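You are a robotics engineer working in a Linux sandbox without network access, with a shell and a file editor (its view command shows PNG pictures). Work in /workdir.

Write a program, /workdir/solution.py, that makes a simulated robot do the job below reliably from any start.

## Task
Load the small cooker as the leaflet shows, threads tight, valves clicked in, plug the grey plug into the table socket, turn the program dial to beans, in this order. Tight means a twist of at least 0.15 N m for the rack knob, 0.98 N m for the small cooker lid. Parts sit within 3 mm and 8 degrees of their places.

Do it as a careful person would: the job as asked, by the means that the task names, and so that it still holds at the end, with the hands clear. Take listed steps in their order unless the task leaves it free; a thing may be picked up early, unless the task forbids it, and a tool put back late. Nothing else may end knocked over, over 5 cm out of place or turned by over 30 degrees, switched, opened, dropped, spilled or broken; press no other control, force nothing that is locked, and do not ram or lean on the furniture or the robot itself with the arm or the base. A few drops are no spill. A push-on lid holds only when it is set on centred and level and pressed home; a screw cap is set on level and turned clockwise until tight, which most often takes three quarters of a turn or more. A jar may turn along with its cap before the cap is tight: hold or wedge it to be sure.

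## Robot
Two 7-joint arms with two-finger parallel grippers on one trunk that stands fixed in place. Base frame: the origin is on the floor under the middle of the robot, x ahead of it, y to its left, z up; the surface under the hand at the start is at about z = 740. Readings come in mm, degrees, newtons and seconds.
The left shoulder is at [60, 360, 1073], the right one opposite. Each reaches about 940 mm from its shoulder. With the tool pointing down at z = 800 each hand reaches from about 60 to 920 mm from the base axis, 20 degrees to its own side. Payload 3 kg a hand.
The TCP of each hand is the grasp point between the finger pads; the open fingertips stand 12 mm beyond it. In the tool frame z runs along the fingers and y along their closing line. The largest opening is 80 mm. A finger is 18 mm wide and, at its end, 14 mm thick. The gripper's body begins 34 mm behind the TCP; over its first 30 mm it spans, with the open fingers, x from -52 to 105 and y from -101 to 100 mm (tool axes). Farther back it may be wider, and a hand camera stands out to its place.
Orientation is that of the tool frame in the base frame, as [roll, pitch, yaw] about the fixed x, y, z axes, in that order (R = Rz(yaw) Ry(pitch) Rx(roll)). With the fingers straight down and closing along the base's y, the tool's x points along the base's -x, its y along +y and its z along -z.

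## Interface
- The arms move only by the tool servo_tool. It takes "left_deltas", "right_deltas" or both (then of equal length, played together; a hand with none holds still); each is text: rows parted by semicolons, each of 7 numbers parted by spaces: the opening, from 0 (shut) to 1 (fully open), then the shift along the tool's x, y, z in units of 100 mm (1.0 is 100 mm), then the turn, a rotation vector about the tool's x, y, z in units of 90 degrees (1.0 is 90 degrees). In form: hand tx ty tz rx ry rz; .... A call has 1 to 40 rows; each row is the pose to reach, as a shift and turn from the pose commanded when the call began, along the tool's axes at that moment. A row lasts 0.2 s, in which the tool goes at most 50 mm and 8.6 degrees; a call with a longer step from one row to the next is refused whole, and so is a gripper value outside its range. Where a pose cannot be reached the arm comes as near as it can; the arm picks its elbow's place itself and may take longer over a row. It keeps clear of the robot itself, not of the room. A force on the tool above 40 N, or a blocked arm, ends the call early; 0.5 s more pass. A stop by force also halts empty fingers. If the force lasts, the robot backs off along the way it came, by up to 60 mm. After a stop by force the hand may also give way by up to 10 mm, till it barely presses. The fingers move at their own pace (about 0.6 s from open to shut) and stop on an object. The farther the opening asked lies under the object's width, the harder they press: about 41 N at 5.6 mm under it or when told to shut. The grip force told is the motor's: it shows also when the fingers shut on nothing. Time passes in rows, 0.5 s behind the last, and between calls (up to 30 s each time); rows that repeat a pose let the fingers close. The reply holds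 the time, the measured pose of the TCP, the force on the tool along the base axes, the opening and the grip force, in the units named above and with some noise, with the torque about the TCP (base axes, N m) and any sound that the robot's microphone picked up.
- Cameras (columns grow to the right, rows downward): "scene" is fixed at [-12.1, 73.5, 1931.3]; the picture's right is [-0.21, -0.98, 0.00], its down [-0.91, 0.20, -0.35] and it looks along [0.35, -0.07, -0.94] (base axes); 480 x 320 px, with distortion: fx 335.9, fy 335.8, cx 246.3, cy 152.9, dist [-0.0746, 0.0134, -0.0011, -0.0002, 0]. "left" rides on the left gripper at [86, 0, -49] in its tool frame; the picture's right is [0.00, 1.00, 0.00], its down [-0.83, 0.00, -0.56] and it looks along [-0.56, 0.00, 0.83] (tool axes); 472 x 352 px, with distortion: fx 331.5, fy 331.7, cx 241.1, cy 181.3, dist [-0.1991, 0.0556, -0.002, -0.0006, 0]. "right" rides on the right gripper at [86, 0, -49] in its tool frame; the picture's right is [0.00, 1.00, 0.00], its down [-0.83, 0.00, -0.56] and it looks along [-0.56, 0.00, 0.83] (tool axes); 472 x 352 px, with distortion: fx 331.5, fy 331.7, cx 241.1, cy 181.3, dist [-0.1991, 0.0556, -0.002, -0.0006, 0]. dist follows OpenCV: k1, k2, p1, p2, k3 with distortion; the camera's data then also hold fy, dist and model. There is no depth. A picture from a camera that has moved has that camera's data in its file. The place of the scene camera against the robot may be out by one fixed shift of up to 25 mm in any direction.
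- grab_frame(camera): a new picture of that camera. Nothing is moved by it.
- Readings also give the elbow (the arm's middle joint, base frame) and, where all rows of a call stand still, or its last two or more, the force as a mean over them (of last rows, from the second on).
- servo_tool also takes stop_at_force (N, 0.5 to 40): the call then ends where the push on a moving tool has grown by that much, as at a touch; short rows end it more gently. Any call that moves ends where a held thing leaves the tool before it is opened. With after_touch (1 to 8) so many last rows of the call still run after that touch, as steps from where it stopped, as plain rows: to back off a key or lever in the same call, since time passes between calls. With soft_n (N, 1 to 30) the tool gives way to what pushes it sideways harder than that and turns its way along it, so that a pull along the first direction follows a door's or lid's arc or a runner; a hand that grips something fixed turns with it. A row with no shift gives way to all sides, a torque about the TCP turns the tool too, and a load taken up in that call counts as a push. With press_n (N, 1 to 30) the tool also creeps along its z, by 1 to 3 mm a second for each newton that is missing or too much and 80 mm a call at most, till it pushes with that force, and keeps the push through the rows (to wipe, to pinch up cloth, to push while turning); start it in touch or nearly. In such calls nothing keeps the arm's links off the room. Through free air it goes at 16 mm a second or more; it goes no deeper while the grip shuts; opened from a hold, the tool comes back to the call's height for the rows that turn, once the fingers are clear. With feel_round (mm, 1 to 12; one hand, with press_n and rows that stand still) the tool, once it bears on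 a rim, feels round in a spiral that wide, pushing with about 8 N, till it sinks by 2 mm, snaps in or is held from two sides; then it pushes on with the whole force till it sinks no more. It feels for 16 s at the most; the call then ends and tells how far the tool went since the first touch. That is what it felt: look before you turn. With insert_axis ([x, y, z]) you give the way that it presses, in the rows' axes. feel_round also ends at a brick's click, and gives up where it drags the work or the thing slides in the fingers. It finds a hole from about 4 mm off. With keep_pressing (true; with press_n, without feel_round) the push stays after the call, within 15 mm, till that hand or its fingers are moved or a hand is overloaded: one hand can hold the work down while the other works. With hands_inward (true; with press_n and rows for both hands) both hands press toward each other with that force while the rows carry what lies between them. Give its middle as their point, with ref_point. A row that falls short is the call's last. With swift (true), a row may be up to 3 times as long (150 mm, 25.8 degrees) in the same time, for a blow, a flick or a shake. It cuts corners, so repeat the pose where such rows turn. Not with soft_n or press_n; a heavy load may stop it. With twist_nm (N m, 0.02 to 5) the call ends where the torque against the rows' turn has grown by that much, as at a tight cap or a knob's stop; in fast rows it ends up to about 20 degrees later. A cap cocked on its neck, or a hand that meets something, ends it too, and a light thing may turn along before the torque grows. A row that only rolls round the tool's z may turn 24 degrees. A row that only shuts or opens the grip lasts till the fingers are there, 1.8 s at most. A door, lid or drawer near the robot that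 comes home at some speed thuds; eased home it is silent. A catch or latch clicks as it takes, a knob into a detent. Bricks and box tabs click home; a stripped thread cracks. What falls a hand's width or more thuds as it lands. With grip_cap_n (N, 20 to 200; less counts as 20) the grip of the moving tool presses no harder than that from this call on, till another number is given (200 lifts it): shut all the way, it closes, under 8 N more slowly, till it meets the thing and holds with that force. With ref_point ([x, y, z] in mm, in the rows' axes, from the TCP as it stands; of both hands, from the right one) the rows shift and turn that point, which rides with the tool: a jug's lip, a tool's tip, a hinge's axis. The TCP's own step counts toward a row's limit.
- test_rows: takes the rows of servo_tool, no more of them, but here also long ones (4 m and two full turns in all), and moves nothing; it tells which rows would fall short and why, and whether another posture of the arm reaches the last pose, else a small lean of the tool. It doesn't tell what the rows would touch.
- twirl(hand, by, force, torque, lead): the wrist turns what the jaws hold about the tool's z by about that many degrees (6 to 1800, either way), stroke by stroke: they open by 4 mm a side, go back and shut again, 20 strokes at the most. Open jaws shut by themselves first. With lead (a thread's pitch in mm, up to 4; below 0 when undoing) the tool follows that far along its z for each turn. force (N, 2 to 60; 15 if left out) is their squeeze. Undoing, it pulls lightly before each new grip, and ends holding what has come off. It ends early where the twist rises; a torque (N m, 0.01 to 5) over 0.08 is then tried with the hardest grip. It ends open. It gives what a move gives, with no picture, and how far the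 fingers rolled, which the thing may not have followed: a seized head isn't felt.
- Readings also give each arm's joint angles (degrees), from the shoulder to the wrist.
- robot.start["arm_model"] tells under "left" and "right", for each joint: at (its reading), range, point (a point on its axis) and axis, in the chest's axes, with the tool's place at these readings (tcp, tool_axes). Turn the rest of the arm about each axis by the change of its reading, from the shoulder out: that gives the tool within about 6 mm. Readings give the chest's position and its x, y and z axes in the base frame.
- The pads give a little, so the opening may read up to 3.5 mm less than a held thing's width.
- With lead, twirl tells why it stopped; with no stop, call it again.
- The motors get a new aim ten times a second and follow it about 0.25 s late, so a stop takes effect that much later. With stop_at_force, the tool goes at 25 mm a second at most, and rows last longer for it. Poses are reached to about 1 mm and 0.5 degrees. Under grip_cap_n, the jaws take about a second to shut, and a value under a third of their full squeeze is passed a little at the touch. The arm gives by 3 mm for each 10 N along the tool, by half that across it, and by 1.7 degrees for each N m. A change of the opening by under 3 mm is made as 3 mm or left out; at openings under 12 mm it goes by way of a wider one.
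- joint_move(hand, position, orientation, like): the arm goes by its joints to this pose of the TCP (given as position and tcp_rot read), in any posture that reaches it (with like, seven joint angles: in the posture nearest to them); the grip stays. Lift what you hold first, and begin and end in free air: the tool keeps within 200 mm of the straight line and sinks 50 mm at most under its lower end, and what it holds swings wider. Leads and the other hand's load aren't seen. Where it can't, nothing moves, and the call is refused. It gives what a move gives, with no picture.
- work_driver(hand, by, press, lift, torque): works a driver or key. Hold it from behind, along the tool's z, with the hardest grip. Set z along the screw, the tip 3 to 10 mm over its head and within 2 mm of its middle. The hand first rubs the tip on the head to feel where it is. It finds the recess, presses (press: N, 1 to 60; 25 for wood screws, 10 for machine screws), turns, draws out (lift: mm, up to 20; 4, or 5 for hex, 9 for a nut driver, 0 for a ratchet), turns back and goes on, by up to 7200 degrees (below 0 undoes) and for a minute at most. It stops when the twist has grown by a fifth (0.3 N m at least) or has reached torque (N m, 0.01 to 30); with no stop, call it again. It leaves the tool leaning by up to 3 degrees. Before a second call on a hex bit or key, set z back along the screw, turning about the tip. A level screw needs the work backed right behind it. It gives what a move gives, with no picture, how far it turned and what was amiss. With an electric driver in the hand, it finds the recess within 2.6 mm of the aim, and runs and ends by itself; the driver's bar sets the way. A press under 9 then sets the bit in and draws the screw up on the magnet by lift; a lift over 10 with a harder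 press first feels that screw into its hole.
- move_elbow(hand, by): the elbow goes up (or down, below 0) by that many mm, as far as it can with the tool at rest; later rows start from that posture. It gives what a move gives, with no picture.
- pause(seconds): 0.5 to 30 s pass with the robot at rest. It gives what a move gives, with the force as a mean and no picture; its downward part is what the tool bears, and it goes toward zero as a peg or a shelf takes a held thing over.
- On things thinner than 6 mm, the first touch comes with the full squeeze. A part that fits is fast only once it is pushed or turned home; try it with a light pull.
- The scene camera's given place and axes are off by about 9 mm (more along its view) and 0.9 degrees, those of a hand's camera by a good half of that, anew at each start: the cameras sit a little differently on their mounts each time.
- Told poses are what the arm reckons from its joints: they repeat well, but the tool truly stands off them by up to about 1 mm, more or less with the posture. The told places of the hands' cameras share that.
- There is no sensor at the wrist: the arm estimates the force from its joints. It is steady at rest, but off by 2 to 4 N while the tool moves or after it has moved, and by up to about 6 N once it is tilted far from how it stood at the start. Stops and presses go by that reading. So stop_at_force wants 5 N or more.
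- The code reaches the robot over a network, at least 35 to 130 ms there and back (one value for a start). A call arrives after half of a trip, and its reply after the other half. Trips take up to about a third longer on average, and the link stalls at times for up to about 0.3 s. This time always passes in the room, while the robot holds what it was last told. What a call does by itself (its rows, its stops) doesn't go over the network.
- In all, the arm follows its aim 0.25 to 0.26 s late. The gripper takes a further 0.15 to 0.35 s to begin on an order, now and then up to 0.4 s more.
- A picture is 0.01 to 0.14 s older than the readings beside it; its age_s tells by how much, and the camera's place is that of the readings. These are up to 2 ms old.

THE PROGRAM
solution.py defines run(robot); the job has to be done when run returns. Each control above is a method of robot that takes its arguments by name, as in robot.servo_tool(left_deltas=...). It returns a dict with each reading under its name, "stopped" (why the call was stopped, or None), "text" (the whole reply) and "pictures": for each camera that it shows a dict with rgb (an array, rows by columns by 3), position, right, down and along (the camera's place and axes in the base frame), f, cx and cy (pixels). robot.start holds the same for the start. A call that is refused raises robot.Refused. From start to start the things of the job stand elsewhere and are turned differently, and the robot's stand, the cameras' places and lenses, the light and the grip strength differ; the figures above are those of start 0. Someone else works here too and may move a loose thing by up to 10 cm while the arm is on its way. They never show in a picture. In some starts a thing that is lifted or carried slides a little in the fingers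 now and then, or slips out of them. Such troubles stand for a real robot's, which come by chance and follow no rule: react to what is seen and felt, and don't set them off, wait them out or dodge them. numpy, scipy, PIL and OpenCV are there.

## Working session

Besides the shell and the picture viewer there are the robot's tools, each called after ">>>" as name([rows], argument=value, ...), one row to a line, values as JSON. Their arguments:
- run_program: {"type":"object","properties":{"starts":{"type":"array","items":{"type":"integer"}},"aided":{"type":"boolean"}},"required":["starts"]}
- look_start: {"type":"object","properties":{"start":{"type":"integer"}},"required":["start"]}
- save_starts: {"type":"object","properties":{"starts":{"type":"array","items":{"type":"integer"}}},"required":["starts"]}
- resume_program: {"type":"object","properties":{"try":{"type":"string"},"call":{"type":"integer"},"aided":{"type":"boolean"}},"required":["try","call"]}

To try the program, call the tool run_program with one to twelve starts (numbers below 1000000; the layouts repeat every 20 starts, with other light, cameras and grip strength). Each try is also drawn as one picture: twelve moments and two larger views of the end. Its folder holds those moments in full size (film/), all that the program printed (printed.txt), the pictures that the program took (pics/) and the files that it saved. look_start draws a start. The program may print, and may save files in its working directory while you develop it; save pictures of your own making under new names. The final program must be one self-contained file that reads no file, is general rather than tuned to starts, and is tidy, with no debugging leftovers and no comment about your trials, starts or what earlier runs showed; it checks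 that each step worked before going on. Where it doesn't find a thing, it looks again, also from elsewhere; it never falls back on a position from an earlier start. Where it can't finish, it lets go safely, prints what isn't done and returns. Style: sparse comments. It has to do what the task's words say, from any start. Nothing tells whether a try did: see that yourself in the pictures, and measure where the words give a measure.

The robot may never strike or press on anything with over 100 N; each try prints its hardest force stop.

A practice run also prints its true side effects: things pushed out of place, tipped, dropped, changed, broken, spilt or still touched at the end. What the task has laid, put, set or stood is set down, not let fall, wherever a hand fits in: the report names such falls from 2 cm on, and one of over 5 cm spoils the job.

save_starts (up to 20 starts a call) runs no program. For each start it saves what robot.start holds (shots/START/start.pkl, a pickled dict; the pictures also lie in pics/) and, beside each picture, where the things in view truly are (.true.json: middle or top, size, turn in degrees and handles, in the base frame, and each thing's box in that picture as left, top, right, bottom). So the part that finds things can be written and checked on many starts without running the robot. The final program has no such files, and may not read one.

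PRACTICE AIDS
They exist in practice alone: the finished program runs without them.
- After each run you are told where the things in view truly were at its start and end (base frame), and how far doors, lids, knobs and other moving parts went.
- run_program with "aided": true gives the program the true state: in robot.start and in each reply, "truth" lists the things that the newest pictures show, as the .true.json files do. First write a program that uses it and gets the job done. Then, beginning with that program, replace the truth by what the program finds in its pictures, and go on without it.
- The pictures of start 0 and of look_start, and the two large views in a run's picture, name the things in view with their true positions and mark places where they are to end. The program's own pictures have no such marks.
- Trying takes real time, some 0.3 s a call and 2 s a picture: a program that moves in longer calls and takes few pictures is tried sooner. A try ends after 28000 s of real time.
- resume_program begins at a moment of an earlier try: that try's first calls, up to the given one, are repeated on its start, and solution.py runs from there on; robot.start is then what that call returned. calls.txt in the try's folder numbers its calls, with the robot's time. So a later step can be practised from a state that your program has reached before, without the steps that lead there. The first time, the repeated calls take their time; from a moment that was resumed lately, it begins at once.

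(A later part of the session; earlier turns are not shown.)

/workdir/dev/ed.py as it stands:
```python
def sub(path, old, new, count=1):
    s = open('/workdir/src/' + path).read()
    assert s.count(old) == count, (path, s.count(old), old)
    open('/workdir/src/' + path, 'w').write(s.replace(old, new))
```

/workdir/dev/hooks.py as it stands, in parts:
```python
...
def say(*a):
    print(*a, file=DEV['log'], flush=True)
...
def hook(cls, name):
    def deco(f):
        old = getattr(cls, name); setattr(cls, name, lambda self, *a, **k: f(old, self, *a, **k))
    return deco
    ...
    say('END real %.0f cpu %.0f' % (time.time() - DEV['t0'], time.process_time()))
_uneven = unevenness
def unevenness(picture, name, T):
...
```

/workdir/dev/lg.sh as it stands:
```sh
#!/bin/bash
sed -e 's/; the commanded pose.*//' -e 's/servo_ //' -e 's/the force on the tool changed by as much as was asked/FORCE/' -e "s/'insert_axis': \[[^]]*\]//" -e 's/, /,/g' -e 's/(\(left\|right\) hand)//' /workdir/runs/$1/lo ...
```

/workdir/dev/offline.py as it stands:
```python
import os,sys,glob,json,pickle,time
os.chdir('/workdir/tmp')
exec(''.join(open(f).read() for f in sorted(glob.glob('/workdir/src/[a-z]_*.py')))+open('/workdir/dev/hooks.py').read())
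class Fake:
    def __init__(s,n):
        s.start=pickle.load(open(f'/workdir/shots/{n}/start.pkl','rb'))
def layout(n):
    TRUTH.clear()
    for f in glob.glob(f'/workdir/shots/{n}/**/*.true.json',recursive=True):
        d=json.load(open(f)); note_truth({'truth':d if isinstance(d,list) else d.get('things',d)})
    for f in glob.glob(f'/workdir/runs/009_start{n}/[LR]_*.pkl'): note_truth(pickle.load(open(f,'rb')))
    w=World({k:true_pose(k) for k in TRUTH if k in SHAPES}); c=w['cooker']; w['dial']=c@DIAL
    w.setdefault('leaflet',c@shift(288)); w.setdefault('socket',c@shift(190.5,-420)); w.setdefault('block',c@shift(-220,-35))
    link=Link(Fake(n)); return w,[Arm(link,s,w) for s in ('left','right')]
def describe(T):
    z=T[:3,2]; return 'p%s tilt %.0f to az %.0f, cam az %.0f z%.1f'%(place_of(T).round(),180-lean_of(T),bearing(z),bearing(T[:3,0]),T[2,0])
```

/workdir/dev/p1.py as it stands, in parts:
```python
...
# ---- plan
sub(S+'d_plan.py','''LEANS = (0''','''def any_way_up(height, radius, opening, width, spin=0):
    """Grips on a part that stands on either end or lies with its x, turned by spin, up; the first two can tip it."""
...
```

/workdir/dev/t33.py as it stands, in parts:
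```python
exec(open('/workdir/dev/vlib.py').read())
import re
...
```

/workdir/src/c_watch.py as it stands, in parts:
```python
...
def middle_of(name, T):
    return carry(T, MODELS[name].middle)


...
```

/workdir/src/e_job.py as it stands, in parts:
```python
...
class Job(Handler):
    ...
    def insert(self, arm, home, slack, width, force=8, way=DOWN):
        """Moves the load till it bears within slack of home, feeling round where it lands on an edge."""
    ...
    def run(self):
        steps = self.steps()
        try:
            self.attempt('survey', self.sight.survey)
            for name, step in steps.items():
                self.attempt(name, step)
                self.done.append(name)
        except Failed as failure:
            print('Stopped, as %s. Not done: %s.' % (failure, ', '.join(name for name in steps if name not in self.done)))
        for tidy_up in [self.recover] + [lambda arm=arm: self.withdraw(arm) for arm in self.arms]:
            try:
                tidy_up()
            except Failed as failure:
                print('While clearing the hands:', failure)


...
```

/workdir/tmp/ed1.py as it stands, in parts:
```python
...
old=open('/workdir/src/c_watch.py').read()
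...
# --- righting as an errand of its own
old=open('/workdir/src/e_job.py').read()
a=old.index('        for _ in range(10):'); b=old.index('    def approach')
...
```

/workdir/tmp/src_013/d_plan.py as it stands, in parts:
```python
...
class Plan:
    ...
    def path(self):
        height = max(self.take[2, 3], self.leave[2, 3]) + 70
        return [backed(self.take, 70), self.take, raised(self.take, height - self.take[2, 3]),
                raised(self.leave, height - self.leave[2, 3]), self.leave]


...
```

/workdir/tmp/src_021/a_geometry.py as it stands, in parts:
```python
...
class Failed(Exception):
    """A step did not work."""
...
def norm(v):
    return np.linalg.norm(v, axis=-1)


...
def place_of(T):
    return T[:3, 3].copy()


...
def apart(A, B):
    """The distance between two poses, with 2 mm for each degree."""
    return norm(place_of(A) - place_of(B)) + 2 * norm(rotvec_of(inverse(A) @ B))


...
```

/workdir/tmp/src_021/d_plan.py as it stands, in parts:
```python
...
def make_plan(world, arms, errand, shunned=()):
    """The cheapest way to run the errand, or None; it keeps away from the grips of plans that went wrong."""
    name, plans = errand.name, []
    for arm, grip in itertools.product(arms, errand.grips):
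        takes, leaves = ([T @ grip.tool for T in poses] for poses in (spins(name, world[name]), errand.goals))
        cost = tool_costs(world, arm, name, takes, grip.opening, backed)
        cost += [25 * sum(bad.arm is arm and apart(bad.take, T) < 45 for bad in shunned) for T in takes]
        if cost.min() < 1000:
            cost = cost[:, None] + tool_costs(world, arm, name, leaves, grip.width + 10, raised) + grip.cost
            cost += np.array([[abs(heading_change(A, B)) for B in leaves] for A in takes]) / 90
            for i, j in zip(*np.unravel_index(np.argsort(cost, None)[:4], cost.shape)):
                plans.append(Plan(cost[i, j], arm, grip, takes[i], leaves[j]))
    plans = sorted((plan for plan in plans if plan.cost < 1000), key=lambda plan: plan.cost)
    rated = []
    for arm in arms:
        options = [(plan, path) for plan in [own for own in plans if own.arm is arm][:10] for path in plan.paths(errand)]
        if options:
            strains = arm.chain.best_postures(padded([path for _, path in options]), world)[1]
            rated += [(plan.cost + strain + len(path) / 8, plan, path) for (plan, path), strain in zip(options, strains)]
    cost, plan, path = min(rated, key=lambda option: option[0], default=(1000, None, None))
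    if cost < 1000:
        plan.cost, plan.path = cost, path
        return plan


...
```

```bash
cd /workdir; export OMP_NUM_THREADS=1 OPENBLAS_NUM_THREADS=1; cat > dev/inject.py <<'E'
# dev only: lets each small part fall once during its first carry, to exercise the recovery
INJ = {}
@hook(Handler, 'take')
def _(old, s, name, p):
    if 'rng' not in INJ:
        INJ['rng'] = rng = np.random.default_rng(int(place_of(s.world['cooker']).sum() * 100))
        INJ['todo'] = {n: rng.uniform(60, 380) for n in ('knob', 'steam valve', 'float valve', 'drip cup', 'spoon', 'plug') if rng.random() < .75}
    INJ['gone'] = 0
    return old(s, name, p)
@hook(Arm, 'play')
def _(old, arm, poses, **options):
    if arm.load in INJ.get('todo', ()) and arm.opening == 0 and not options:
        last = arm.pose
        for i, T in enumerate(poses):
            INJ['gone'] += norm(place_of(T) - place_of(last)); last = T
            if INJ['gone'] > INJ['todo'][arm.load]:
                name = arm.load; del INJ['todo'][name]
                old(arm, poses[:i + 1]); say('DROP', name, middle_of(name, arm.load_pose))
                arm.opening = arm.width + 12; old(arm, [arm.pose] * 3); arm.opening = 0; old(arm, [arm.pose] * 3)
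                raise Failed('not dropped')
    return old(arm, poses, **options)
E
sed -i 's/^_uneven = unevenness/_uneven = unevenness/' dev/hooks.py; (python dev/t9.py 0 1 2 3 4 5 6 7 8 9 > tmp/o1.txt 2>&1 & python dev/t9.py 10 11 12 13 14 15 16 17 18 19 > tmp/o2.txt 2>&1; wait); cat tmp/o1.txt tmp/o2.txt | cut -c1-150
```

```text
start 0 [490.  26.] l8 r16 l8 l9 l4 l10 r6 ? r17 r19 r9 10s
   rice pan [-186.  477.]: None
     aside rice pan left c7 p[304. 503. 786.] tilt 28 to az -142, cam az -142 z0.5 -> [520. 390. 786.]
   knob [-191.   17.]: None
     aside knob left c15 p[299.  43. 757.] tilt 30 to az 29, cam az 29 z0.5 -> [520. 300. 757.]
start 1 [540. -24.] l8 l13 l9 l14 r12 r10 r15 l21 r18 r8 r7 26s
   steam valve [-157.  -14.]: None
     aside drip cup left c6 p[351.  31. 774.] tilt 0 to az 10, cam az -170 z-0.0 -> [610. 300. 774.]
   float valve [-204.  123.]: None
     aside float valve left c8 p[334.  86. 756.] tilt 20 to az -98, cam az -98 z0.3 -> [309.  90. 755.]
   drip cup [ 70. 324.]: right c104.3  p[610. 300. 782.] tilt 40 to az -0, cam az 180 z-0.6
     aside drip cup left c3 p[610. 300. 774.] tilt 0 to az -90, cam az 90 z-0.0 -> [490. 270. 774.]
start 2 [590. -74.] l8 l12 l10 l14 r7 r7 r9 l18 r12 r6 r7 8s
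start 3 [ 490. -124.] l9 r13 l11 r17 l11 l7 l7 l16 r25 r13 r7 16s
   lid [-145. -315.]: right c46.0  p[ 335. -446.  824.] tilt 0 to az 126, cam az -54 z-0.0
     aside lid right c17 p[ 335. -446.  824.] tilt 20 to az 126, cam az -54 z-0.3 -> [510. 263. 824.]
   steam valve [-152.  -54.]: left c35.8  p[ 338. -178.  758.] tilt 28 to az 13, cam az -167 z-0.5
     aside steam valve left c25 p[ 338. -178.  758.] tilt 28 to az -2, cam az 178 z-0.5 -> [490. 150. 758.]
   drip cup [-158.   90.]: None
     aside drip cup left c8 p[332. -34. 774.] tilt 0 to az -10, cam az 170 z-0.0 -> [490. 150. 774.]
start 4 [540. -24.] l8 r15 l9 l17 l5 r10 r11 ? r9 r8 r7 9s
   drip cup [-211. -121.]: right c62.8  p[ 329. -145.  780.] tilt 30 to az 85, cam az -95 z-0.5
     aside drip cup right c11 p[ 329. -145.  774.] tilt 0 to az -5, cam az 175 z-0.0 -> [ 490. -300.  774.]
start 5 [640. -24.] l8 l10 l9 l12 l5 r4 r16 l12 r14 r8 r7 6s
start 6 [540. -24.] l8 l13 l9 l15 l5 r12 r6 ? r32 r10 r7 10s
   knob [-180.   47.]: right c40.5  p[360.  23. 757.] tilt 0 to az 3, cam az -177 z-0.0
     aside knob left c7 p[360.  23. 757.] tilt 15 to az 3, cam az -177 z-0.3 -> [520. 240. 757.]
start 7 [590. -24.] l8 l10 l9 l12 l6 r6 r4 ? r25 r10 r7 9s
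   drip cup [-162.    9.]: None
     aside drip cup left c63 p[428. -15. 777.] tilt 45 to az 1, cam az 1 z0.7 -> [520. 270. 777.]
start 8 [490. -24.] l8 r14 l9 l9 l5 l13 r5 l21 r23 l21 r8 12s
   rice pan [-208.  519.]: None
     aside rice pan left c9 p[282. 495. 786.] tilt 28 to az -164, cam az -164 z0.5 -> [520. 390. 786.]
   knob [-162.  -47.]: None
     aside knob left c22 p[328. -71. 757.] tilt 28 to az -16, cam az 164 z-0.5 -> [520. 240. 757.]
   spoon [ -39. -557.]: None
     aside spoon right c6 p[ 366. -558.  756.] tilt 35 to az 165, cam az 165 z0.6 -> [ 368. -358.  756.]
start 9 [490. -74.] l8 r14 l10 l11 l8 l6 r14 ? r14 r31 r7 7s
   rice pan [-162.  493.]: None
     aside rice pan left c8 p[328. 419. 786.] tilt 28 to az -179, cam az -179 z0.5 -> [520. 390. 786.]
   lid [-145. -315.]: None
     aside lid left c16 p[ 335. -396.  824.] tilt 20 to az -54, cam az 126 z-0.3 -> [510. 323. 824.]
start 10 [590. -74.] l8 ? l10 l15 r6 r7 r9 ? r16 r7 r7 8s
   drip cup [-168.   14.]: None
     aside drip cup left c31 p[422. -60. 777.] tilt 45 to az -8, cam az -8 z0.7 -> [520. 210. 777.]
start 11 [540. -24.] l8 r15 l9 l15 l5 r10 r6 l11 r9 r11 r7 11s
   knob [-169.   13.]: None
     aside knob left c16 p[371. -11. 760.] tilt 45 to az -11, cam az -11 z0.7 -> [550. 360. 760.]
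   drip cup [-176.  -85.]: None
     aside drip cup right c5 p[ 364. -109.  774.] tilt 0 to az 4, cam az -176 z-0.0 -> [ 490. -300.  774.]
start 12 [640.  26.] l8 l10 l8 l10 l4 r4 l4 l10 r14 l14 r7 11s
   knob [-196.   19.]: left c41.8  p[444.  45. 757.] tilt 0 to az 20, cam az -160 z-0.0
     aside knob left c11 p[444.  45. 763.] tilt 55 to az -70, cam az -70 z0.8 -> [550. 390. 763.]
   spoon [ -76. -518.]: right c33.4  p[ 459. -481.  756.] tilt 28 to az -6, cam az 174 z-0.5
     aside spoon right c4 p[ 472. -482.  754.] tilt 0 to az -6, cam az 174 z-0.0 -> [ 513. -300.  754.]
start 13 [540. -24.] l8 l13 l9 l14 l6 r10 r14 ? r17 r9 r7 5s
start 14 [490. -74.] l8 r12 l11 l11 l6 r30 r9 l12 r16 r12 r7 16s
   rice pan [-210.  505.]: None
     aside rice pan left c13 p[280. 431. 786.] tilt 28 to az -170, cam az -170 z0.5 -> [520. 390. 786.]
   knob [-173.   56.]: None
     aside knob left c7 p[317. -18. 757.] tilt 15 to az -4, cam az 176 z-0.3 -> [520. 210. 757.]
   float valve [-280.    1.]: left c54.6  p[232. -71. 756.] tilt 25 to az -177, cam az -177 z0.4
     aside float valve left c8 p[227. -72. 754.] tilt 0 to az -177, cam az 3 z-0.0 -> [515. 210. 754.]
start 15 [540. -24.] l8 l12 l9 l16 l5 r10 r10 ? r12 l17 r7 12s
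   knob [-282.  400.]: right c41.5  p[258. 376. 757.] tilt 0 to az -110, cam az 70 z-0.0
     aside knob left c9 p[258. 376. 763.] tilt 55 to az -170, cam az -170 z0.8 -> [520. 240. 763.]
   spoon [-115. -508.]: None
     aside spoon right c6 p[ 337. -536.  756.] tilt 35 to az -177, cam az -177 z0.6 -> [ 398. -388.  756.]
start 16 [ 590. -124.] l9 r10 l11 l16 l9 r6 r7 r17 r20 r5 r7 8s
   float valve [-143.  -75.]: left c52.5  p[ 425. -201.  756.] tilt 35 to az 4, cam az 4 z0.6
     aside float valve right c21 p[ 425. -200.  756.] tilt 35 to az -11, cam az -11 z0.6 -> [ 540. -389.  756.]
start 17 [540.  26.] l8 r16 l8 l19 r8 l10 l6 ? r11 r15 r7 7s
start 18 [540. -24.] l8 l14 l9 l12 l8 r10 r7 ? r24 r9 r7 10s
   drip cup [-110.  194.]: None
     aside drip cup left c4 p[430. 170. 774.] tilt 0 to az -67, cam az 113 z-0.0 -> [520. 270. 774.]
start 19 [590.  26.] l8 l12 l8 l12 l5 r6 l8 l16 r12 r11 r7 9s
   float valve [-170.  -58.]: None
     aside float valve right c17 p[431. -25. 756.] tilt 25 to az 31, cam az -149 z-0.4 -> [ 519. -240.  755.]
```

```bash
cd /workdir; cat > tmp/ed2.py <<'E'
import sys; sys.path.insert(0,'/workdir/dev')
from ed import sub
sub('d_plan.py', """        cost += [25 * sum(bad.arm is arm and apart(bad.take, T) < 45 for bad in shunned) for T in takes]
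""", """        failed = [bad.take for bad in shunned if bad.arm is arm and norm((bad.take - takes[0])[:3, 3]) < 200]
        cost += [sum(8 + 17 * (apart(bad, T) < 45) for bad in failed) for T in takes]
""")
E
python tmp/ed2.py; dev/build.sh dev/hooks.py dev/inject.py
```

```text
2158 solution.py
```

```bash
cd /workdir; cat > tmp/ed3.py <<'E'
import sys; sys.path.insert(0,'/workdir/dev')
from ed import sub
sub('e_job.py', """                self.done.append(name)
""", """                self.done.append(name)
                self.shunned.clear()
""")
E
python tmp/ed3.py; dev/build.sh dev/hooks.py dev/inject.py
```

```text
2159 solution.py
```

>>> run_program(starts=[77,78,79,80,81,82,83,84], aided=true)

```text
start 77: the program ran to its end; ended at 1038 s after 500 calls; force stops 0; side effects: none; picture: runs/022_start77/film.png
truly, at the start (base frame, mm): small inner pot middle [625.0, 302.0, 810.0], turned -102.0 degrees; pan rack middle [334.0, 276.0, 796.0], turned -86.0 degrees; bean pan middle [581.0, 541.0, 761.0], turned 165.0 degrees; rice pan middle [339.0, 501.0, 761.0], turned 116.0 degrees; drip cup middle [302.0, -82.0, 761.0], turned 30.0 degrees; rice spoon middle [438.0, -494.0, 747.0], turned -77.0 degrees; rack knob middle [259.0, 123.0, 751.0], turned 149.0 degrees; small cooker lid middle [395.0, -289.0, 786.0], turned -54.0 degrees; steam valve middle [345.0, 107.0, 752.0], turned -54.0 degrees; grey plug middle [635.0, -394.0, 752.0], turned -90.0 degrees; table socket middle [742.0, -394.0, 787.0], turned -90.0 degrees; program dial middle [413.0, 26.0, 827.0], turned to 0.0 degrees (shut 0.0, open 210.0); small cooker middle [538.0, 24.0, 832.0], turned -90.0 degrees; small cooker cord middle [627.0, -224.0,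 748.0]; leaflet middle [828.0, 26.0, 1033.0], turned -90.0 degrees; pin block middle [320.0, -9.0, 748.0], turned -90.0 degrees
truly, at the end (base frame, mm): rice spoon middle [475.0, 143.0, 910.0], turned 29.0 degrees; small cooker lid middle [540.0, 26.0, 972.0], turned -90.0 degrees; steam valve middle [596.0, -10.0, 986.0], turned -65.0 degrees; float valve middle [595.0, 66.0, 984.0], turned -22.0 degrees; grey plug middle [720.0, -394.0, 787.0], turned -90.0 degrees; table socket middle [742.0, -394.0, 787.0], turned -90.0 degrees; program dial middle [413.0, 25.0, 827.0], turned to 210.0 degrees (shut 0.0, open 210.0); small cooker middle [538.0, 24.0, 832.0], turned -89.0 degrees; pin block middle [320.0, -9.0, 748.0], turned -90.0 degrees
truly, parts that move: program dial turns from 0 (shut) to 210 (open) degrees: 0 at the start, 0 to 210 on the way, 210 at the end
retry float valve the float valve slipped in the hand
retry spoon the spoon slipped in the hand
retry plug the plug slipped in the hand

start 78: the program ran to its end; ended at 850 s after 579 calls; force stops 0; side effects: none; picture: runs/022_start78/film.png
truly, at the start (base frame, mm): small inner pot middle [646.0, 239.0, 810.0], turned -85.0 degrees; pan rack middle [398.0, 301.0, 796.0], turned 103.0 degrees; bean pan middle [650.0, 476.0, 761.0], turned -21.0 degrees; rice pan middle [419.0, 504.0, 761.0], turned -168.0 degrees; drip cup middle [430.0, 170.0, 761.0], turned 113.0 degrees; rice spoon middle [515.0, -553.0, 747.0], turned -108.0 degrees; rack knob middle [337.0, -132.0, 751.0], turned 153.0 degrees; small cooker lid middle [395.0, -339.0, 786.0], turned -54.0 degrees; steam valve middle [263.0, 171.0, 752.0], turned 176.0 degrees; grey plug middle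 [635.0, -444.0, 752.0], turned -90.0 degrees; table socket middle [742.0, -444.0, 787.0], turned -90.0 degrees; program dial middle [413.0, -24.0, 827.0], turned to 0.0 degrees (shut 0.0, open 210.0); small cooker middle [538.0, -26.0, 832.0], turned -90.0 degrees; small cooker cord middle [627.0, -274.0, 748.0]; leaflet middle [828.0, -24.0, 1033.0], turned -90.0 degrees; pin block middle [320.0, -59.0, 748.0], turned -90.0 degrees
truly, at the end (base frame, mm): small inner pot middle [539.0, -25.0, 870.0], turned -89.0 degrees; pan rack middle [539.0, -24.0, 859.0], turned 154.0 degrees; rice pan middle [539.0, -24.0, 882.0], turned -174.0 degrees; drip cup middle [430.0, 170.0, 761.0], turned 113.0 degrees; rice spoon middle [515.0, -553.0, 747.0], turned -108.0 degrees; rack knob middle [500.0, -23.0, 893.0], turned -137.0 degrees; small cooker lid middle [395.0, -339.0, 786.0], turned -54.0 degrees; steam valve middle [263.0, 171.0, 752.0], turned 176.0 degrees; float valve middle [350.0, 27.0, 747.0], turned -105.0 degrees; grey plug middle [635.0, -444.0, 752.0], turned -90.0 degrees; table socket middle [742.0, -444.0, 787.0], turned -90.0 degrees; program dial middle [413.0, -24.0, 827.0], turned to 0.0 degrees (shut 0.0, open 210.0); small cooker cord middle [627.0, -274.0, 748.0]; leaflet middle [828.0, -24.0, 1033.0], turned -90.0 degrees; small cooker middle [538.0, -26.0, 832.0], turned -90.0 degrees
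truly, parts that move: program dial turns from 0 (shut) to 210 (open) degrees: 0 at the start, 0 to 0 on the way, 0 at the end
retry rack the rack slipped in the hand
retry rice pan the rice pan slipped in the hand
retry knob the knob slipped in the hand
retry knob the knob was not found
retry knob the knob was not found
retry knob the knob was not found
retry knob the knob was not found
Stopped, as the knob was not found. Not done: knob, centring, lid, steam valve, float valve, drip cup, spoon, plug, dial.

start 79: the program ran to its end; ended at 681 s after 498 calls; force stops 0; side effects: mini knob on the floor; picture: runs/022_start79/film.png
truly, at the start (base frame, mm): small inner pot middle [632.0, 288.0, 810.0], turned -93.0 degrees; pan rack middle [407.0, 287.0, 796.0], turned -153.0 degrees; bean pan middle [698.0, 571.0, 761.0], turned 35.0 degrees; rice pan middle [397.0, 501.0, 761.0], turned -93.0 degrees; drip cup middle [322.0, 79.0, 761.0], turned -177.0 degrees; rice spoon middle [515.0, -484.0, 747.0], turned -91.0 degrees; rack knob middle [314.0, -53.0, 751.0], turned 157.0 degrees; small cooker lid middle [445.0, -289.0, 786.0], turned -54.0 degrees; steam valve middle [404.0, 64.0, 752.0], turned 169.0 degrees; float valve middle [430.0, -26.0, 747.0], turned 31.0 degrees; grey plug middle [685.0, -394.0, 752.0], turned -90.0 degrees; table socket middle [792.0, -394.0, 787.0], turned -90.0 degrees; program dial middle [463.0, 26.0, 827.0], turned to 0.0 degrees (shut 0.0, open 210.0); small cooker cord middle [677.0, -224.0, 748.0]; leaflet middle [878.0, 26.0, 1033.0], turned -90.0 degrees; small cooker middle [588.0, 24.0, 832.0], turned -90.0 degrees
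truly, at the end (base frame, mm): small inner pot middle [590.0, 27.0, 870.0], turned -101.0 degrees; pan rack middle [586.0, 27.0, 859.0], turned 161.0 degrees; rice pan middle [585.0, 26.0, 882.0], turned -104.0 degrees; drip cup middle [322.0, 79.0, 761.0], turned -177.0 degrees; rice spoon middle [515.0, -484.0, 747.0], turned -91.0 degrees; small cooker lid middle [445.0, -289.0, 786.0], turned -54.0 degrees; steam valve middle [404.0, 64.0, 752.0], turned 169.0 degrees; float valve middle [537.0, -209.0, 747.0], turned 64.0 degrees; grey plug middle [685.0, -394.0, 752.0], turned -90.0 degrees; table socket middle [792.0, -394.0, 787.0], turned -90.0 degrees; program dial middle [463.0, 26.0, 827.0], turned to 0.0 degrees (shut 0.0, open 210.0); small cooker cord middle [677.0, -224.0, 748.0]; leaflet middle [878.0, 26.0, 1033.0], turned -90.0 degrees; small cooker middle [588.0, 24.0, 832.0], turned -90.0 degrees
truly, parts that move: program dial turns from 0 (shut) to 210 (open) degrees: 0 at the start, 0 to 0 on the way, 0 at the end
retry knob the knob slipped in the hand
retry knob the knob was not found
retry knob the knob was not found
retry knob the knob was not found
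retry knob the knob was not found
Stopped, as the knob was not found. Not done: knob, centring, lid, steam valve, float valve, drip cup, spoon, plug, dial.

start 80: the program ran to its end; ended at 579 s after 412 calls; force stops 0; side effects: none; picture: runs/022_start80/film.png
truly, at the start (base frame, mm): small inner pot middle [577.0, 296.0, 810.0], turned -80.0 degrees; pan rack middle [324.0, 284.0, 796.0], turned -93.0 degrees; bean pan middle [578.0, 517.0, 761.0], turned -3.0 degrees; drip cup middle [307.0, 119.0, 761.0], turned -65.0 degrees; rice spoon middle [429.0, -496.0, 747.0], turned -98.0 degrees; rack knob middle [299.0, 43.0, 751.0], turned -166.0 degrees; small cooker lid middle [345.0, -289.0, 786.0], turned -54.0 degrees; steam valve middle [242.0, 111.0, 752.0], turned 151.0 degrees; grey plug middle [585.0, -394.0, 752.0], turned -90.0 degrees; table socket middle [692.0, -394.0, 787.0], turned -90.0 degrees; program dial middle [363.0, 26.0, 827.0], turned to 0.0 degrees (shut 0.0, open 210.0); leaflet middle [778.0, 26.0, 1033.0], turned -90.0 degrees; small cooker middle [488.0, 24.0, 832.0], turned -90.0 degrees; small cooker cord middle [577.0, -224.0, 748.0]; pin block middle [270.0, -9.0, 748.0], turned -90.0 degrees
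truly, at the end (base frame, mm): small inner pot middle [530.0, 370.0, 836.0], turned -103.0 degrees; pan rack middle [324.0, 284.0, 796.0], turned -93.0 degrees; bean pan middle [579.0, 522.0, 761.0], turned -3.0 degrees; rice pan middle [304.0, 503.0, 761.0], turned -37.0 degrees; drip cup middle [307.0, 119.0, 761.0], turned -65.0 degrees; rice spoon middle [429.0, -496.0, 747.0], turned -98.0 degrees; rack knob middle [299.0, 43.0, 751.0], turned -166.0 degrees; small cooker lid middle [345.0, -289.0, 786.0], turned -54.0 degrees; steam valve middle [242.0, 111.0, 752.0], turned 151.0 degrees; float valve middle [430.0, 234.0, 747.0], turned -134.0 degrees; grey plug middle [585.0, -394.0, 752.0], turned -90.0 degrees; table socket middle [692.0, -394.0, 787.0], turned -90.0 degrees; program dial middle [363.0, 26.0, 827.0], turned to 0.0 degrees (shut 0.0, open 210.0); small cooker middle [488.0, 24.0, 832.0], turned -90.0 degrees; small cooker cord middle [577.0, -224.0, 748.0]; leaflet middle [801.0, 25.0, 1033.0], turned -96.0 degrees
truly, parts that move: program dial turns from 0 (shut) to 210 (open) degrees: 0 at the start, 0 to 0 on the way, 0 at the end
retry pot the pot slipped in the hand
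retry pot the pot was not found
retry pot the pot was not found
retry pot the pot was not found
retry pot the pot was not found
Stopped, as the pot was not found. Not done: pot, rack, bean pan, rice pan, knob, centring, lid, steam valve, float valve, drip cup, spoon, plug, dial.

start 81: the program ran to its end; ended at 1363 s after 697 calls; force stops 0; side effects: none; picture: runs/022_start81/film.png
truly, at the start (base frame, mm): small inner pot middle [620.0, 240.0, 810.0], turned -93.0 degrees; pan rack middle [376.0, 206.0, 796.0], turned -96.0 degrees; bean pan middle [642.0, 493.0, 761.0], turned 139.0 degrees; rice pan middle [372.0, 478.0, 761.0], turned 114.0 degrees; drip cup middle [351.0, 31.0, 761.0], turned -80.0 degrees; rice spoon middle [470.0, -537.0, 747.0], turned -58.0 degrees; rack knob middle [278.0, 325.0, 751.0], turned 29.0 degrees; small cooker lid middle [401.0, -304.0, 786.0], turned -1.0 degrees; steam valve middle [383.0, -38.0, 752.0], turned -153.0 degrees; grey plug middle [635.0, -444.0, 752.0], turned -90.0 degrees; table socket middle [742.0, -444.0, 787.0], turned -90.0 degrees; program dial middle [413.0, -24.0, 827.0], turned to 0.0 degrees (shut 0.0, open 210.0); small cooker middle [538.0, -26.0, 832.0], turned -90.0 degrees; leaflet middle [828.0, -24.0, 1033.0], turned -90.0 degrees; small cooker cord middle [627.0, -274.0, 748.0]; pin block middle [320.0, -59.0, 748.0], turned -90.0 degrees
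truly, at the end (base frame, mm): drip cup middle [602.0, -143.0, 876.0], turned 28.0 degrees; rice spoon middle [479.0, 89.0, 910.0], turned 28.0 degrees; small cooker lid middle [540.0, -24.0, 972.0], turned -90.0 degrees; steam valve middle [596.0, -60.0, 986.0], turned -152.0 degrees; grey plug middle [720.0, -444.0, 787.0], turned -90.0 degrees; table socket middle [742.0, -444.0, 787.0], turned -90.0 degrees; program dial middle [413.0, -24.0, 827.0], turned to 210.0 degrees (shut 0.0, open 210.0); small cooker middle [538.0, -26.0, 832.0], turned -90.0 degrees; pin block middle [320.0, -54.0, 748.0], turned -88.0 degrees
truly, parts that move: program dial turns from 0 (shut) to 210 (open) degrees: 0 at the start, 0 to 210 on the way, 210 at the end
retry knob the knob slipped in the hand
retry steam valve the steam valve slipped in the hand
retry float valve the float valve slipped in the hand

start 82: the program ran to its end; ended at 701 s after 487 calls; force stops 0; side effects: none; picture: runs/022_start82/film.png
truly, at the start (base frame, mm): small inner pot middle [680.0, 189.0, 810.0], turned -93.0 degrees; pan rack middle [451.0, 198.0, 796.0], turned -180.0 degrees; bean pan middle [759.0, 440.0, 761.0], turned -57.0 degrees; rice pan middle [403.0, 422.0, 761.0], turned -149.0 degrees; drip cup middle [421.0, 45.0, 761.0], turned 62.0 degrees; rice spoon middle [562.0, -590.0, 747.0], turned -96.0 degrees; rack knob middle [320.0, 111.0, 751.0], turned 96.0 degrees; small cooker lid middle [432.0, -405.0, 786.0], turned -95.0 degrees; steam valve middle [325.0, -224.0, 752.0], turned -107.0 degrees; grey plug middle [685.0, -494.0, 752.0], turned -90.0 degrees; table socket middle [792.0, -494.0, 787.0], turned -90.0 degrees; program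 dial middle [463.0, -74.0, 827.0], turned to 0.0 degrees (shut 0.0, open 210.0); small cooker middle [588.0, -76.0, 832.0], turned -90.0 degrees; leaflet middle [878.0, -74.0, 1033.0], turned -90.0 degrees; small cooker cord middle [677.0, -324.0, 748.0]; pin block middle [370.0, -109.0, 748.0], turned -90.0 degrees
truly, at the end (base frame, mm): small inner pot middle [590.0, -75.0, 870.0], turned -95.0 degrees; pan rack middle [589.0, -74.0, 859.0], turned 153.0 degrees; rice pan middle [588.0, -75.0, 882.0], turned -150.0 degrees; drip cup middle [420.0, 45.0, 761.0], turned 62.0 degrees; rice spoon middle [562.0, -590.0, 747.0], turned -96.0 degrees; rack knob middle [422.0, 43.0, 791.0], turned 93.0 degrees; small cooker lid middle [432.0, -405.0, 786.0], turned -95.0 degrees; steam valve middle [325.0, -224.0, 752.0], turned -107.0 degrees; float valve middle [413.0, -250.0, 747.0], turned 145.0 degrees; grey plug middle [685.0, -494.0, 752.0], turned -90.0 degrees; table socket middle [792.0, -494.0, 787.0], turned -90.0 degrees; program dial middle [463.0, -74.0, 827.0], turned to 0.0 degrees (shut 0.0, open 210.0); small cooker cord middle [677.0, -324.0, 748.0]; leaflet middle [878.0, -74.0, 1033.0], turned -90.0 degrees; small cooker middle [588.0, -76.0, 832.0], turned -90.0 degrees; crank nut middle [450.0, 760.0, 751.0], turned 90.0 degrees
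truly, parts that move: program dial turns from 0 (shut) to 210 (open) degrees: 0 at the start, 0 to 0 on the way, 0 at the end
retry knob the knob slipped in the hand
retry knob the knob was not found
retry knob the knob was not found
retry knob the knob was not found
retry knob the knob was not found
Stopped, as the knob was not found. Not done: knob, centring, lid, steam valve, float valve, drip cup, spoon, plug, dial.

start 83: the program ran to its end; ended at 1406 s after 732 calls; force stops 0; side effects: none; picture: runs/022_start83/film.png
truly, at the start (base frame, mm): small inner pot middle [569.0, 177.0, 810.0], turned -92.0 degrees; pan rack middle [345.0, 138.0, 796.0], turned 83.0 degrees; bean pan middle [644.0, 431.0, 761.0], turned 59.0 degrees; rice pan middle [339.0, 321.0, 761.0], turned 88.0 degrees; drip cup middle [332.0, -34.0, 761.0], turned 170.0 degrees; rice spoon middle [325.0, -646.0, 747.0], turned -96.0 degrees; rack knob middle [213.0, -151.0, 751.0], turned 106.0 degrees; small cooker lid middle [345.0, -439.0, 786.0], turned -54.0 degrees; steam valve middle [338.0, -178.0, 752.0], turned -167.0 degrees; grey plug middle [585.0, -544.0, 752.0], turned -90.0 degrees; table socket middle [692.0, -544.0, 787.0], turned -90.0 degrees; leaflet middle [778.0, -124.0, 1033.0], turned -90.0 degrees; small cooker cord middle [577.0, -374.0, 748.0]; small cooker middle [488.0, -126.0, 832.0], turned -90.0 degrees; pin block middle [270.0, -159.0, 748.0], turned -90.0 degrees
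truly, at the end (base frame, mm): rice spoon middle [424.0, -4.0, 910.0], turned 28.0 degrees; small cooker lid middle [490.0, -124.0, 972.0], turned -90.0 degrees; steam valve middle [546.0, -159.0, 986.0], turned -110.0 degrees; grey plug middle [670.0, -544.0, 787.0], turned -90.0 degrees; table socket middle [692.0, -544.0, 787.0], turned -90.0 degrees; program dial middle [363.0, -124.0, 827.0], turned to 210.0 degrees (shut 0.0, open 210.0); small cooker middle [488.0, -126.0, 832.0], turned -90.0 degrees; pin block middle [270.0, -159.0, 748.0], turned -90.0 degrees
truly, parts that move: program dial turns from 0 (shut) to 210 (open) degrees: 0 at the start, 0 to 210 on the way, 210 at the end
retry rack the rack slipped in the hand
retry bean pan the bean pan slipped in the hand
retry steam valve the steam valve slipped in the hand
retry float valve the float valve slipped in the hand
retry drip cup the drip cup slipped in the hand
retry spoon the spoon was not found
retry plug the plug slipped in the hand

start 84: the program ran to its end; ended at 1279 s after 661 calls; force stops 0; side effects: none; picture: runs/022_start84/film.png
truly, at the start (base frame, mm): small inner pot middle [611.0, 245.0, 810.0], turned -87.0 degrees; pan rack middle [331.0, 263.0, 796.0], turned 49.0 degrees; bean pan middle [562.0, 472.0, 761.0], turned -15.0 degrees; rice pan middle [353.0, 493.0, 761.0], turned 98.0 degrees; drip cup middle [329.0, -145.0, 761.0], turned 175.0 degrees; rice spoon middle [487.0, -541.0, 747.0], turned -65.0 degrees; rack knob middle [469.0, 238.0, 751.0], turned -168.0 degrees; small cooker lid middle [390.0, -314.0, 786.0], turned -176.0 degrees; steam valve middle [377.0, -13.0, 752.0], turned -16.0 degrees; float valve middle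 [385.0, -96.0, 747.0], turned -121.0 degrees; grey plug middle [635.0, -444.0, 752.0], turned -90.0 degrees; table socket middle [742.0, -444.0, 787.0], turned -90.0 degrees; program dial middle [413.0, -24.0, 827.0], turned to 0.0 degrees (shut 0.0, open 210.0); leaflet middle [828.0, -24.0, 1033.0], turned -90.0 degrees; small cooker cord middle [626.0, -274.0, 748.0]; small cooker middle [538.0, -26.0, 832.0], turned -90.0 degrees
truly, at the end (base frame, mm): drip cup middle [602.0, -141.0, 876.0], turned 28.0 degrees; rice spoon middle [477.0, 93.0, 910.0], turned 29.0 degrees; small cooker lid middle [540.0, -25.0, 972.0], turned -91.0 degrees; steam valve middle [596.0, -61.0, 986.0], turned -13.0 degrees; grey plug middle [720.0, -444.0, 787.0], turned -90.0 degrees; table socket middle [742.0, -444.0, 787.0], turned -90.0 degrees; program dial middle [413.0, -24.0, 827.0], turned to 210.0 degrees (shut 0.0, open 210.0); small cooker middle [538.0, -27.0, 832.0], turned -90.0 degrees; pin block middle [320.0, -59.0, 748.0], turned -90.0 degrees
truly, parts that move: program dial turns from 0 (shut) to 210 (open) degrees: 0 at the start, 0 to 210 on the way, 210 at the end
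retry knob the knob slipped in the hand
retry steam valve the steam valve slipped in the hand
retry float valve the float valve slipped in the hand
retry drip cup the drip cup slipped in the hand
retry spoon the spoon slipped in the hand
```

```bash
cd /workdir; for d in runs/01[4-9]_* runs/02[02]_*; do r=$(basename $d); [ -f $d/log.txt ] || continue; dev/lg.sh $r 420 | awk -v r=$r '/^PLAN/{plan=$0} /^DROP/{drop=1} /left the tool/{ if(!drop){ match($0,/p\[[^]]*\]/); print r, "|", substr(plan,6,60), "| lost at", substr($0,RSTART,RLENGTH)}; drop=0 } /^FAILURE/{drop=0}'; done; dev/lg.sh 022_start80 300 | awk '/STEP pot/{p=1} p' | head -24
```

```text
015_start40 | lid left 9.8 [ 334.6 -295.3  824.5] [ 480.7   19.7 1010.5] 0 | lost at p[467.2,5.0,1068.6]
015_start46 | rack left 12.8 [375.5 213.8 845. ] [538.1 -22.3 908. ] 0 | lost at p[375.3,214.3,898.7]
015_start49 | rice pan left 7.5 [329.8 418.7 785.5] [520.  390.  785.5] 28 | lost at p[437.0,402.3,946.3]
016_start52 | spoon left 13.8 [ 500.2 -298.6  755. ] [571.3 153.2 929.6] 3 | lost at p[500.8,-300.1,1096.5]
016_start54 | rack right 12.2 [278.5 112.6 845. ] [490.7 -75.7 908. ] 0 | lost at p[279.2,112.5,902.3]
016_start54 | rice pan left 10.5 [519.8 388.2 785.5] [494.3 -75.1 908.5] 0 | lost at p[520.2,389.0,929.9]
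016_start57 | rack right 15.9 [336.1 275.4 845. ] [542.1  25.4 908. ] 0 | lost at p[336.1,276.0,898.7]
016_start57 | bean pan left 8.1 [584.7 541.5 785.5] [543.5  26.3 908.5] 0 | lost at p[564.5,290.5,1027.0]
017_start57 | bean pan left 8.2 [584.7 541.8 785.5] [543.2  24.  908.5] 0 | lost at p[585.0,542.4,846.9]
017_start63 | spoon right 13.1 [ 304.4 -644.   756. ] [423.3   2.9 929.6]  | lost at p[304.0,-643.6,810.3]
017_start63 | spoon right 14.5 [ 304.6 -639.6  756. ] [423.1   2.9 929.6]  | lost at p[304.6,-639.7,985.2]
020_start67 | bean pan left 9.0 [626.6 499.5 785.5] [591.3 -23.  908.5] 0 | lost at p[614.2,300.1,1025.7]
020_start67 | steam valve right 4.2 [317.9  35.6 758. ] [646.9 -59.4 995.6 | lost at p[318.6,34.7,1016.5]
020_start68 | bean pan left 9.0 [668.6 524.9 785.5] [491.1 -23.5 908.5] 0 | lost at p[667.9,525.3,928.8]
020_start69 | lid left 5.6 [511.9 323.6 824.4] [ 481.4  -80.  1010.5] 0 | lost at p[480.5,-82.5,1076.9]
020_start72 | spoon right 3.5 [ 471.4 -482.   754.2] [ 513.  -300.   754.2 | lost at p[513.9,-300.5,908.5]
022_start78 | rice pan left 11.9 [418.9 503.4 785.5] [537.6 -23.5 908.5] 0 | lost at p[448.9,369.0,1067.6]
022_start80 | pot left 8.4 [665.5 317.8 867. ] [578.8  49.5 939. ] 0 | lost at p[583.1,52.5,1059.9]
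022_start83 | rack right 12.8 [344.3 138.1 845. ] [ 489.5 -124.   908. ] 0 | lost at p[344.2,136.9,905.3]
022_start83 | bean pan left 11.5 [643.6 430.2 785.5] [ 489.5 -124.3  908.5 | lost at p[643.4,430.3,844.1]
022_start83 | steam valve left 7.4 [490.8 150.1 757.9] [ 545.9 -159.2  995 | lost at p[489.8,149.7,967.0]
022_start84 | drip cup right 11.0 [ 328.1 -145.2  774. ] [ 490. -330.  774 | lost at p[329.7,-145.5,991.9]
022_start84 | spoon right 8.0 [ 467.4 -549.9  756. ] [472.  102.2 929.6] 2 | lost at p[468.2,-548.6,816.5]
STEP pot real 264 cpu 60
PLAN pot left 8.4 [665.5 317.8 867. ] [578.8  49.5 939. ] 0
#54 t103 l  p[666.0,317.7,986.6] r[179.9,0.1,104.0] F[0.9,0.5,0.1] M[0.09,0.12,0.17] gap 40.1 q[3,15,1,112,0,53,-72] 
   look 055_pot l
   REFIT pot True rate 0.83 share 0.55 moved [-0.3  0.   0. ] at [576.  295.5 740. ] err [-1.  -0.5  0. ] yaw -0.1/-80 tilt 0.0/0
#56 t105 l  p[665.1,317.8,898.4] r[-179.9,0.0,104.0] F[0.2,-0.2,0.5] M[0.05,-0.06,0.27] gap 40.1 q[3,23,1,115,-1,43,-72] 
#57 t108 l {'stop_at_force': 9} p[665.4,317.5,867.5] r[-180.0,0.0,104.0] F[0.0,-0.5,1.2] M[0.23,0.14,0.27] gap 40.1 q[3,26,1,115,-1,39,-71] 
#58 t109 l {'grip_cap_n': 200} p[665.3,317.3,867.4] r[-180.0,0.0,104.3] F[0.3,-2.0,1.0] M[0.04,0.09,0.38] gap 3.6 q[3,26,1,115,-1,39,-71] 
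#59 t111 l  p[666.5,318.0,929.6] r[-179.9,0.1,104.1] F[1.7,0.0,2.1] M[-0.05,0.13,0.12] gap 9.6 q[2,20,2,114,-1,46,-72] 
#61 t115 l  p[577.9,45.0,1095.1] r[-179.6,0.1,104.9] F[2.7,-3.3,10.9] M[0.04,0.55,0.13] gap 4.1 q[18,10,15,103,-2,68,-42] 
#62 t116 l  p[579.5,48.0,1092.0] r[179.9,0.2,105.3] F[3.9,-5.4,12.8] M[0.13,0.38,0.2] gap 4.3 q[17,9,14,104,-2,67,-42] 
#63 t117 l  p[578.4,51.2,1062.0] r[179.9,-0.2,105.3] F[2.3,-2.7,5.7] M[0.1,0.21,0.43] gap 5.0 q[17,10,14,107,-3,63,-42] 
#64 t118 l  p[578.2,50.8,1061.8] r[-179.8,-0.3,105.3] F[0.4,-1.6,2.9] M[-0.01,0.37,0.41] gap 4.8 q[17,10,14,107,-3,64,-42] 
#65 t119 l {'stop_at_force': 10} p[579.0,50.9,1060.4] r[-179.3,-0.4,105.2] F[1.0,-1.0,1.4] M[-0.02,0.51,0.11] gap 4.6 q[17,11,14,106,-3,64,-42] stopped in row 3 : FORCE
#66 t128 l {'press_n': 10,'feel_round': 6} p[583.1,52.5,1059.9] r[-179.8,-0.6,103.7] F[1.2,0.5,0.9] M[-0.01,0.16,0.03] gap 0.0 q[17,11,14,106,-3,64,-44] the left tool went since the first touch: [4.1,1.8,-0.5] | stopped in row 5 : the held thing left the tool
FAILURE the pot slipped in the hand
#67 t130 l  p[583.1,52.3,1060.3] r[-179.8,-0.6,103.6] F[1.4,0.5,1.3] M[0.06,0.18,-0.04] gap 0.0 q[17,11,14,106,-3,64,-44] 
#68 t131 l  p[583.2,52.5,1059.7] r[-179.9,-0.3,103.9] F[1.7,-0.3,-0.2] M[0.09,0.21,0.04] gap 60.0 q[17,11,14,106,-3,63,-43] 
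#69 t132 l  p[582.5,52.1,1119.6] r[180.0,-0.3,104.1] F[0.3,-0.5,0.6] M[0.2,0.01,0.22] gap 60.0 q[17,9,15,100,-3,72,-44] 
#71 t137 l  p[402.5,600.4,1153.0] r[179.7,-0.2,-145.3] F[-0.6,-0.6,0.8] M[0.18,-0.24,0.26] gap 60.0 q[-20,-26,-13,132,-6,74,5] 
#72 t138 l  p[400.2,600.1,1150.1] r[-179.9,0.1,-144.8] F[0.6,-0.8,0.2] M[0.02,0.11,0.2] gap 60.0 q[-20,-26,-13,133,-6,73,5] 
#74 t143 r  p[524.5,-101.3,1132.9] r[-179.8,-3.9,-87.0] F[-1.0,-0.8,-1.4] M[0.05,-0.05,-0.06] gap 79.9 q[26,-4,4,114,-3,72,-62] 
   look 075_pot r
#77 t148 r  p[400.8,-600.4,1150.3] r[-179.7,-0.2,145.0] F[0.2,-1.4,0.6] M[0.03,0.06,0.16] gap 79.9 q[-14,-27,-18,133,-9,73,8] 
```

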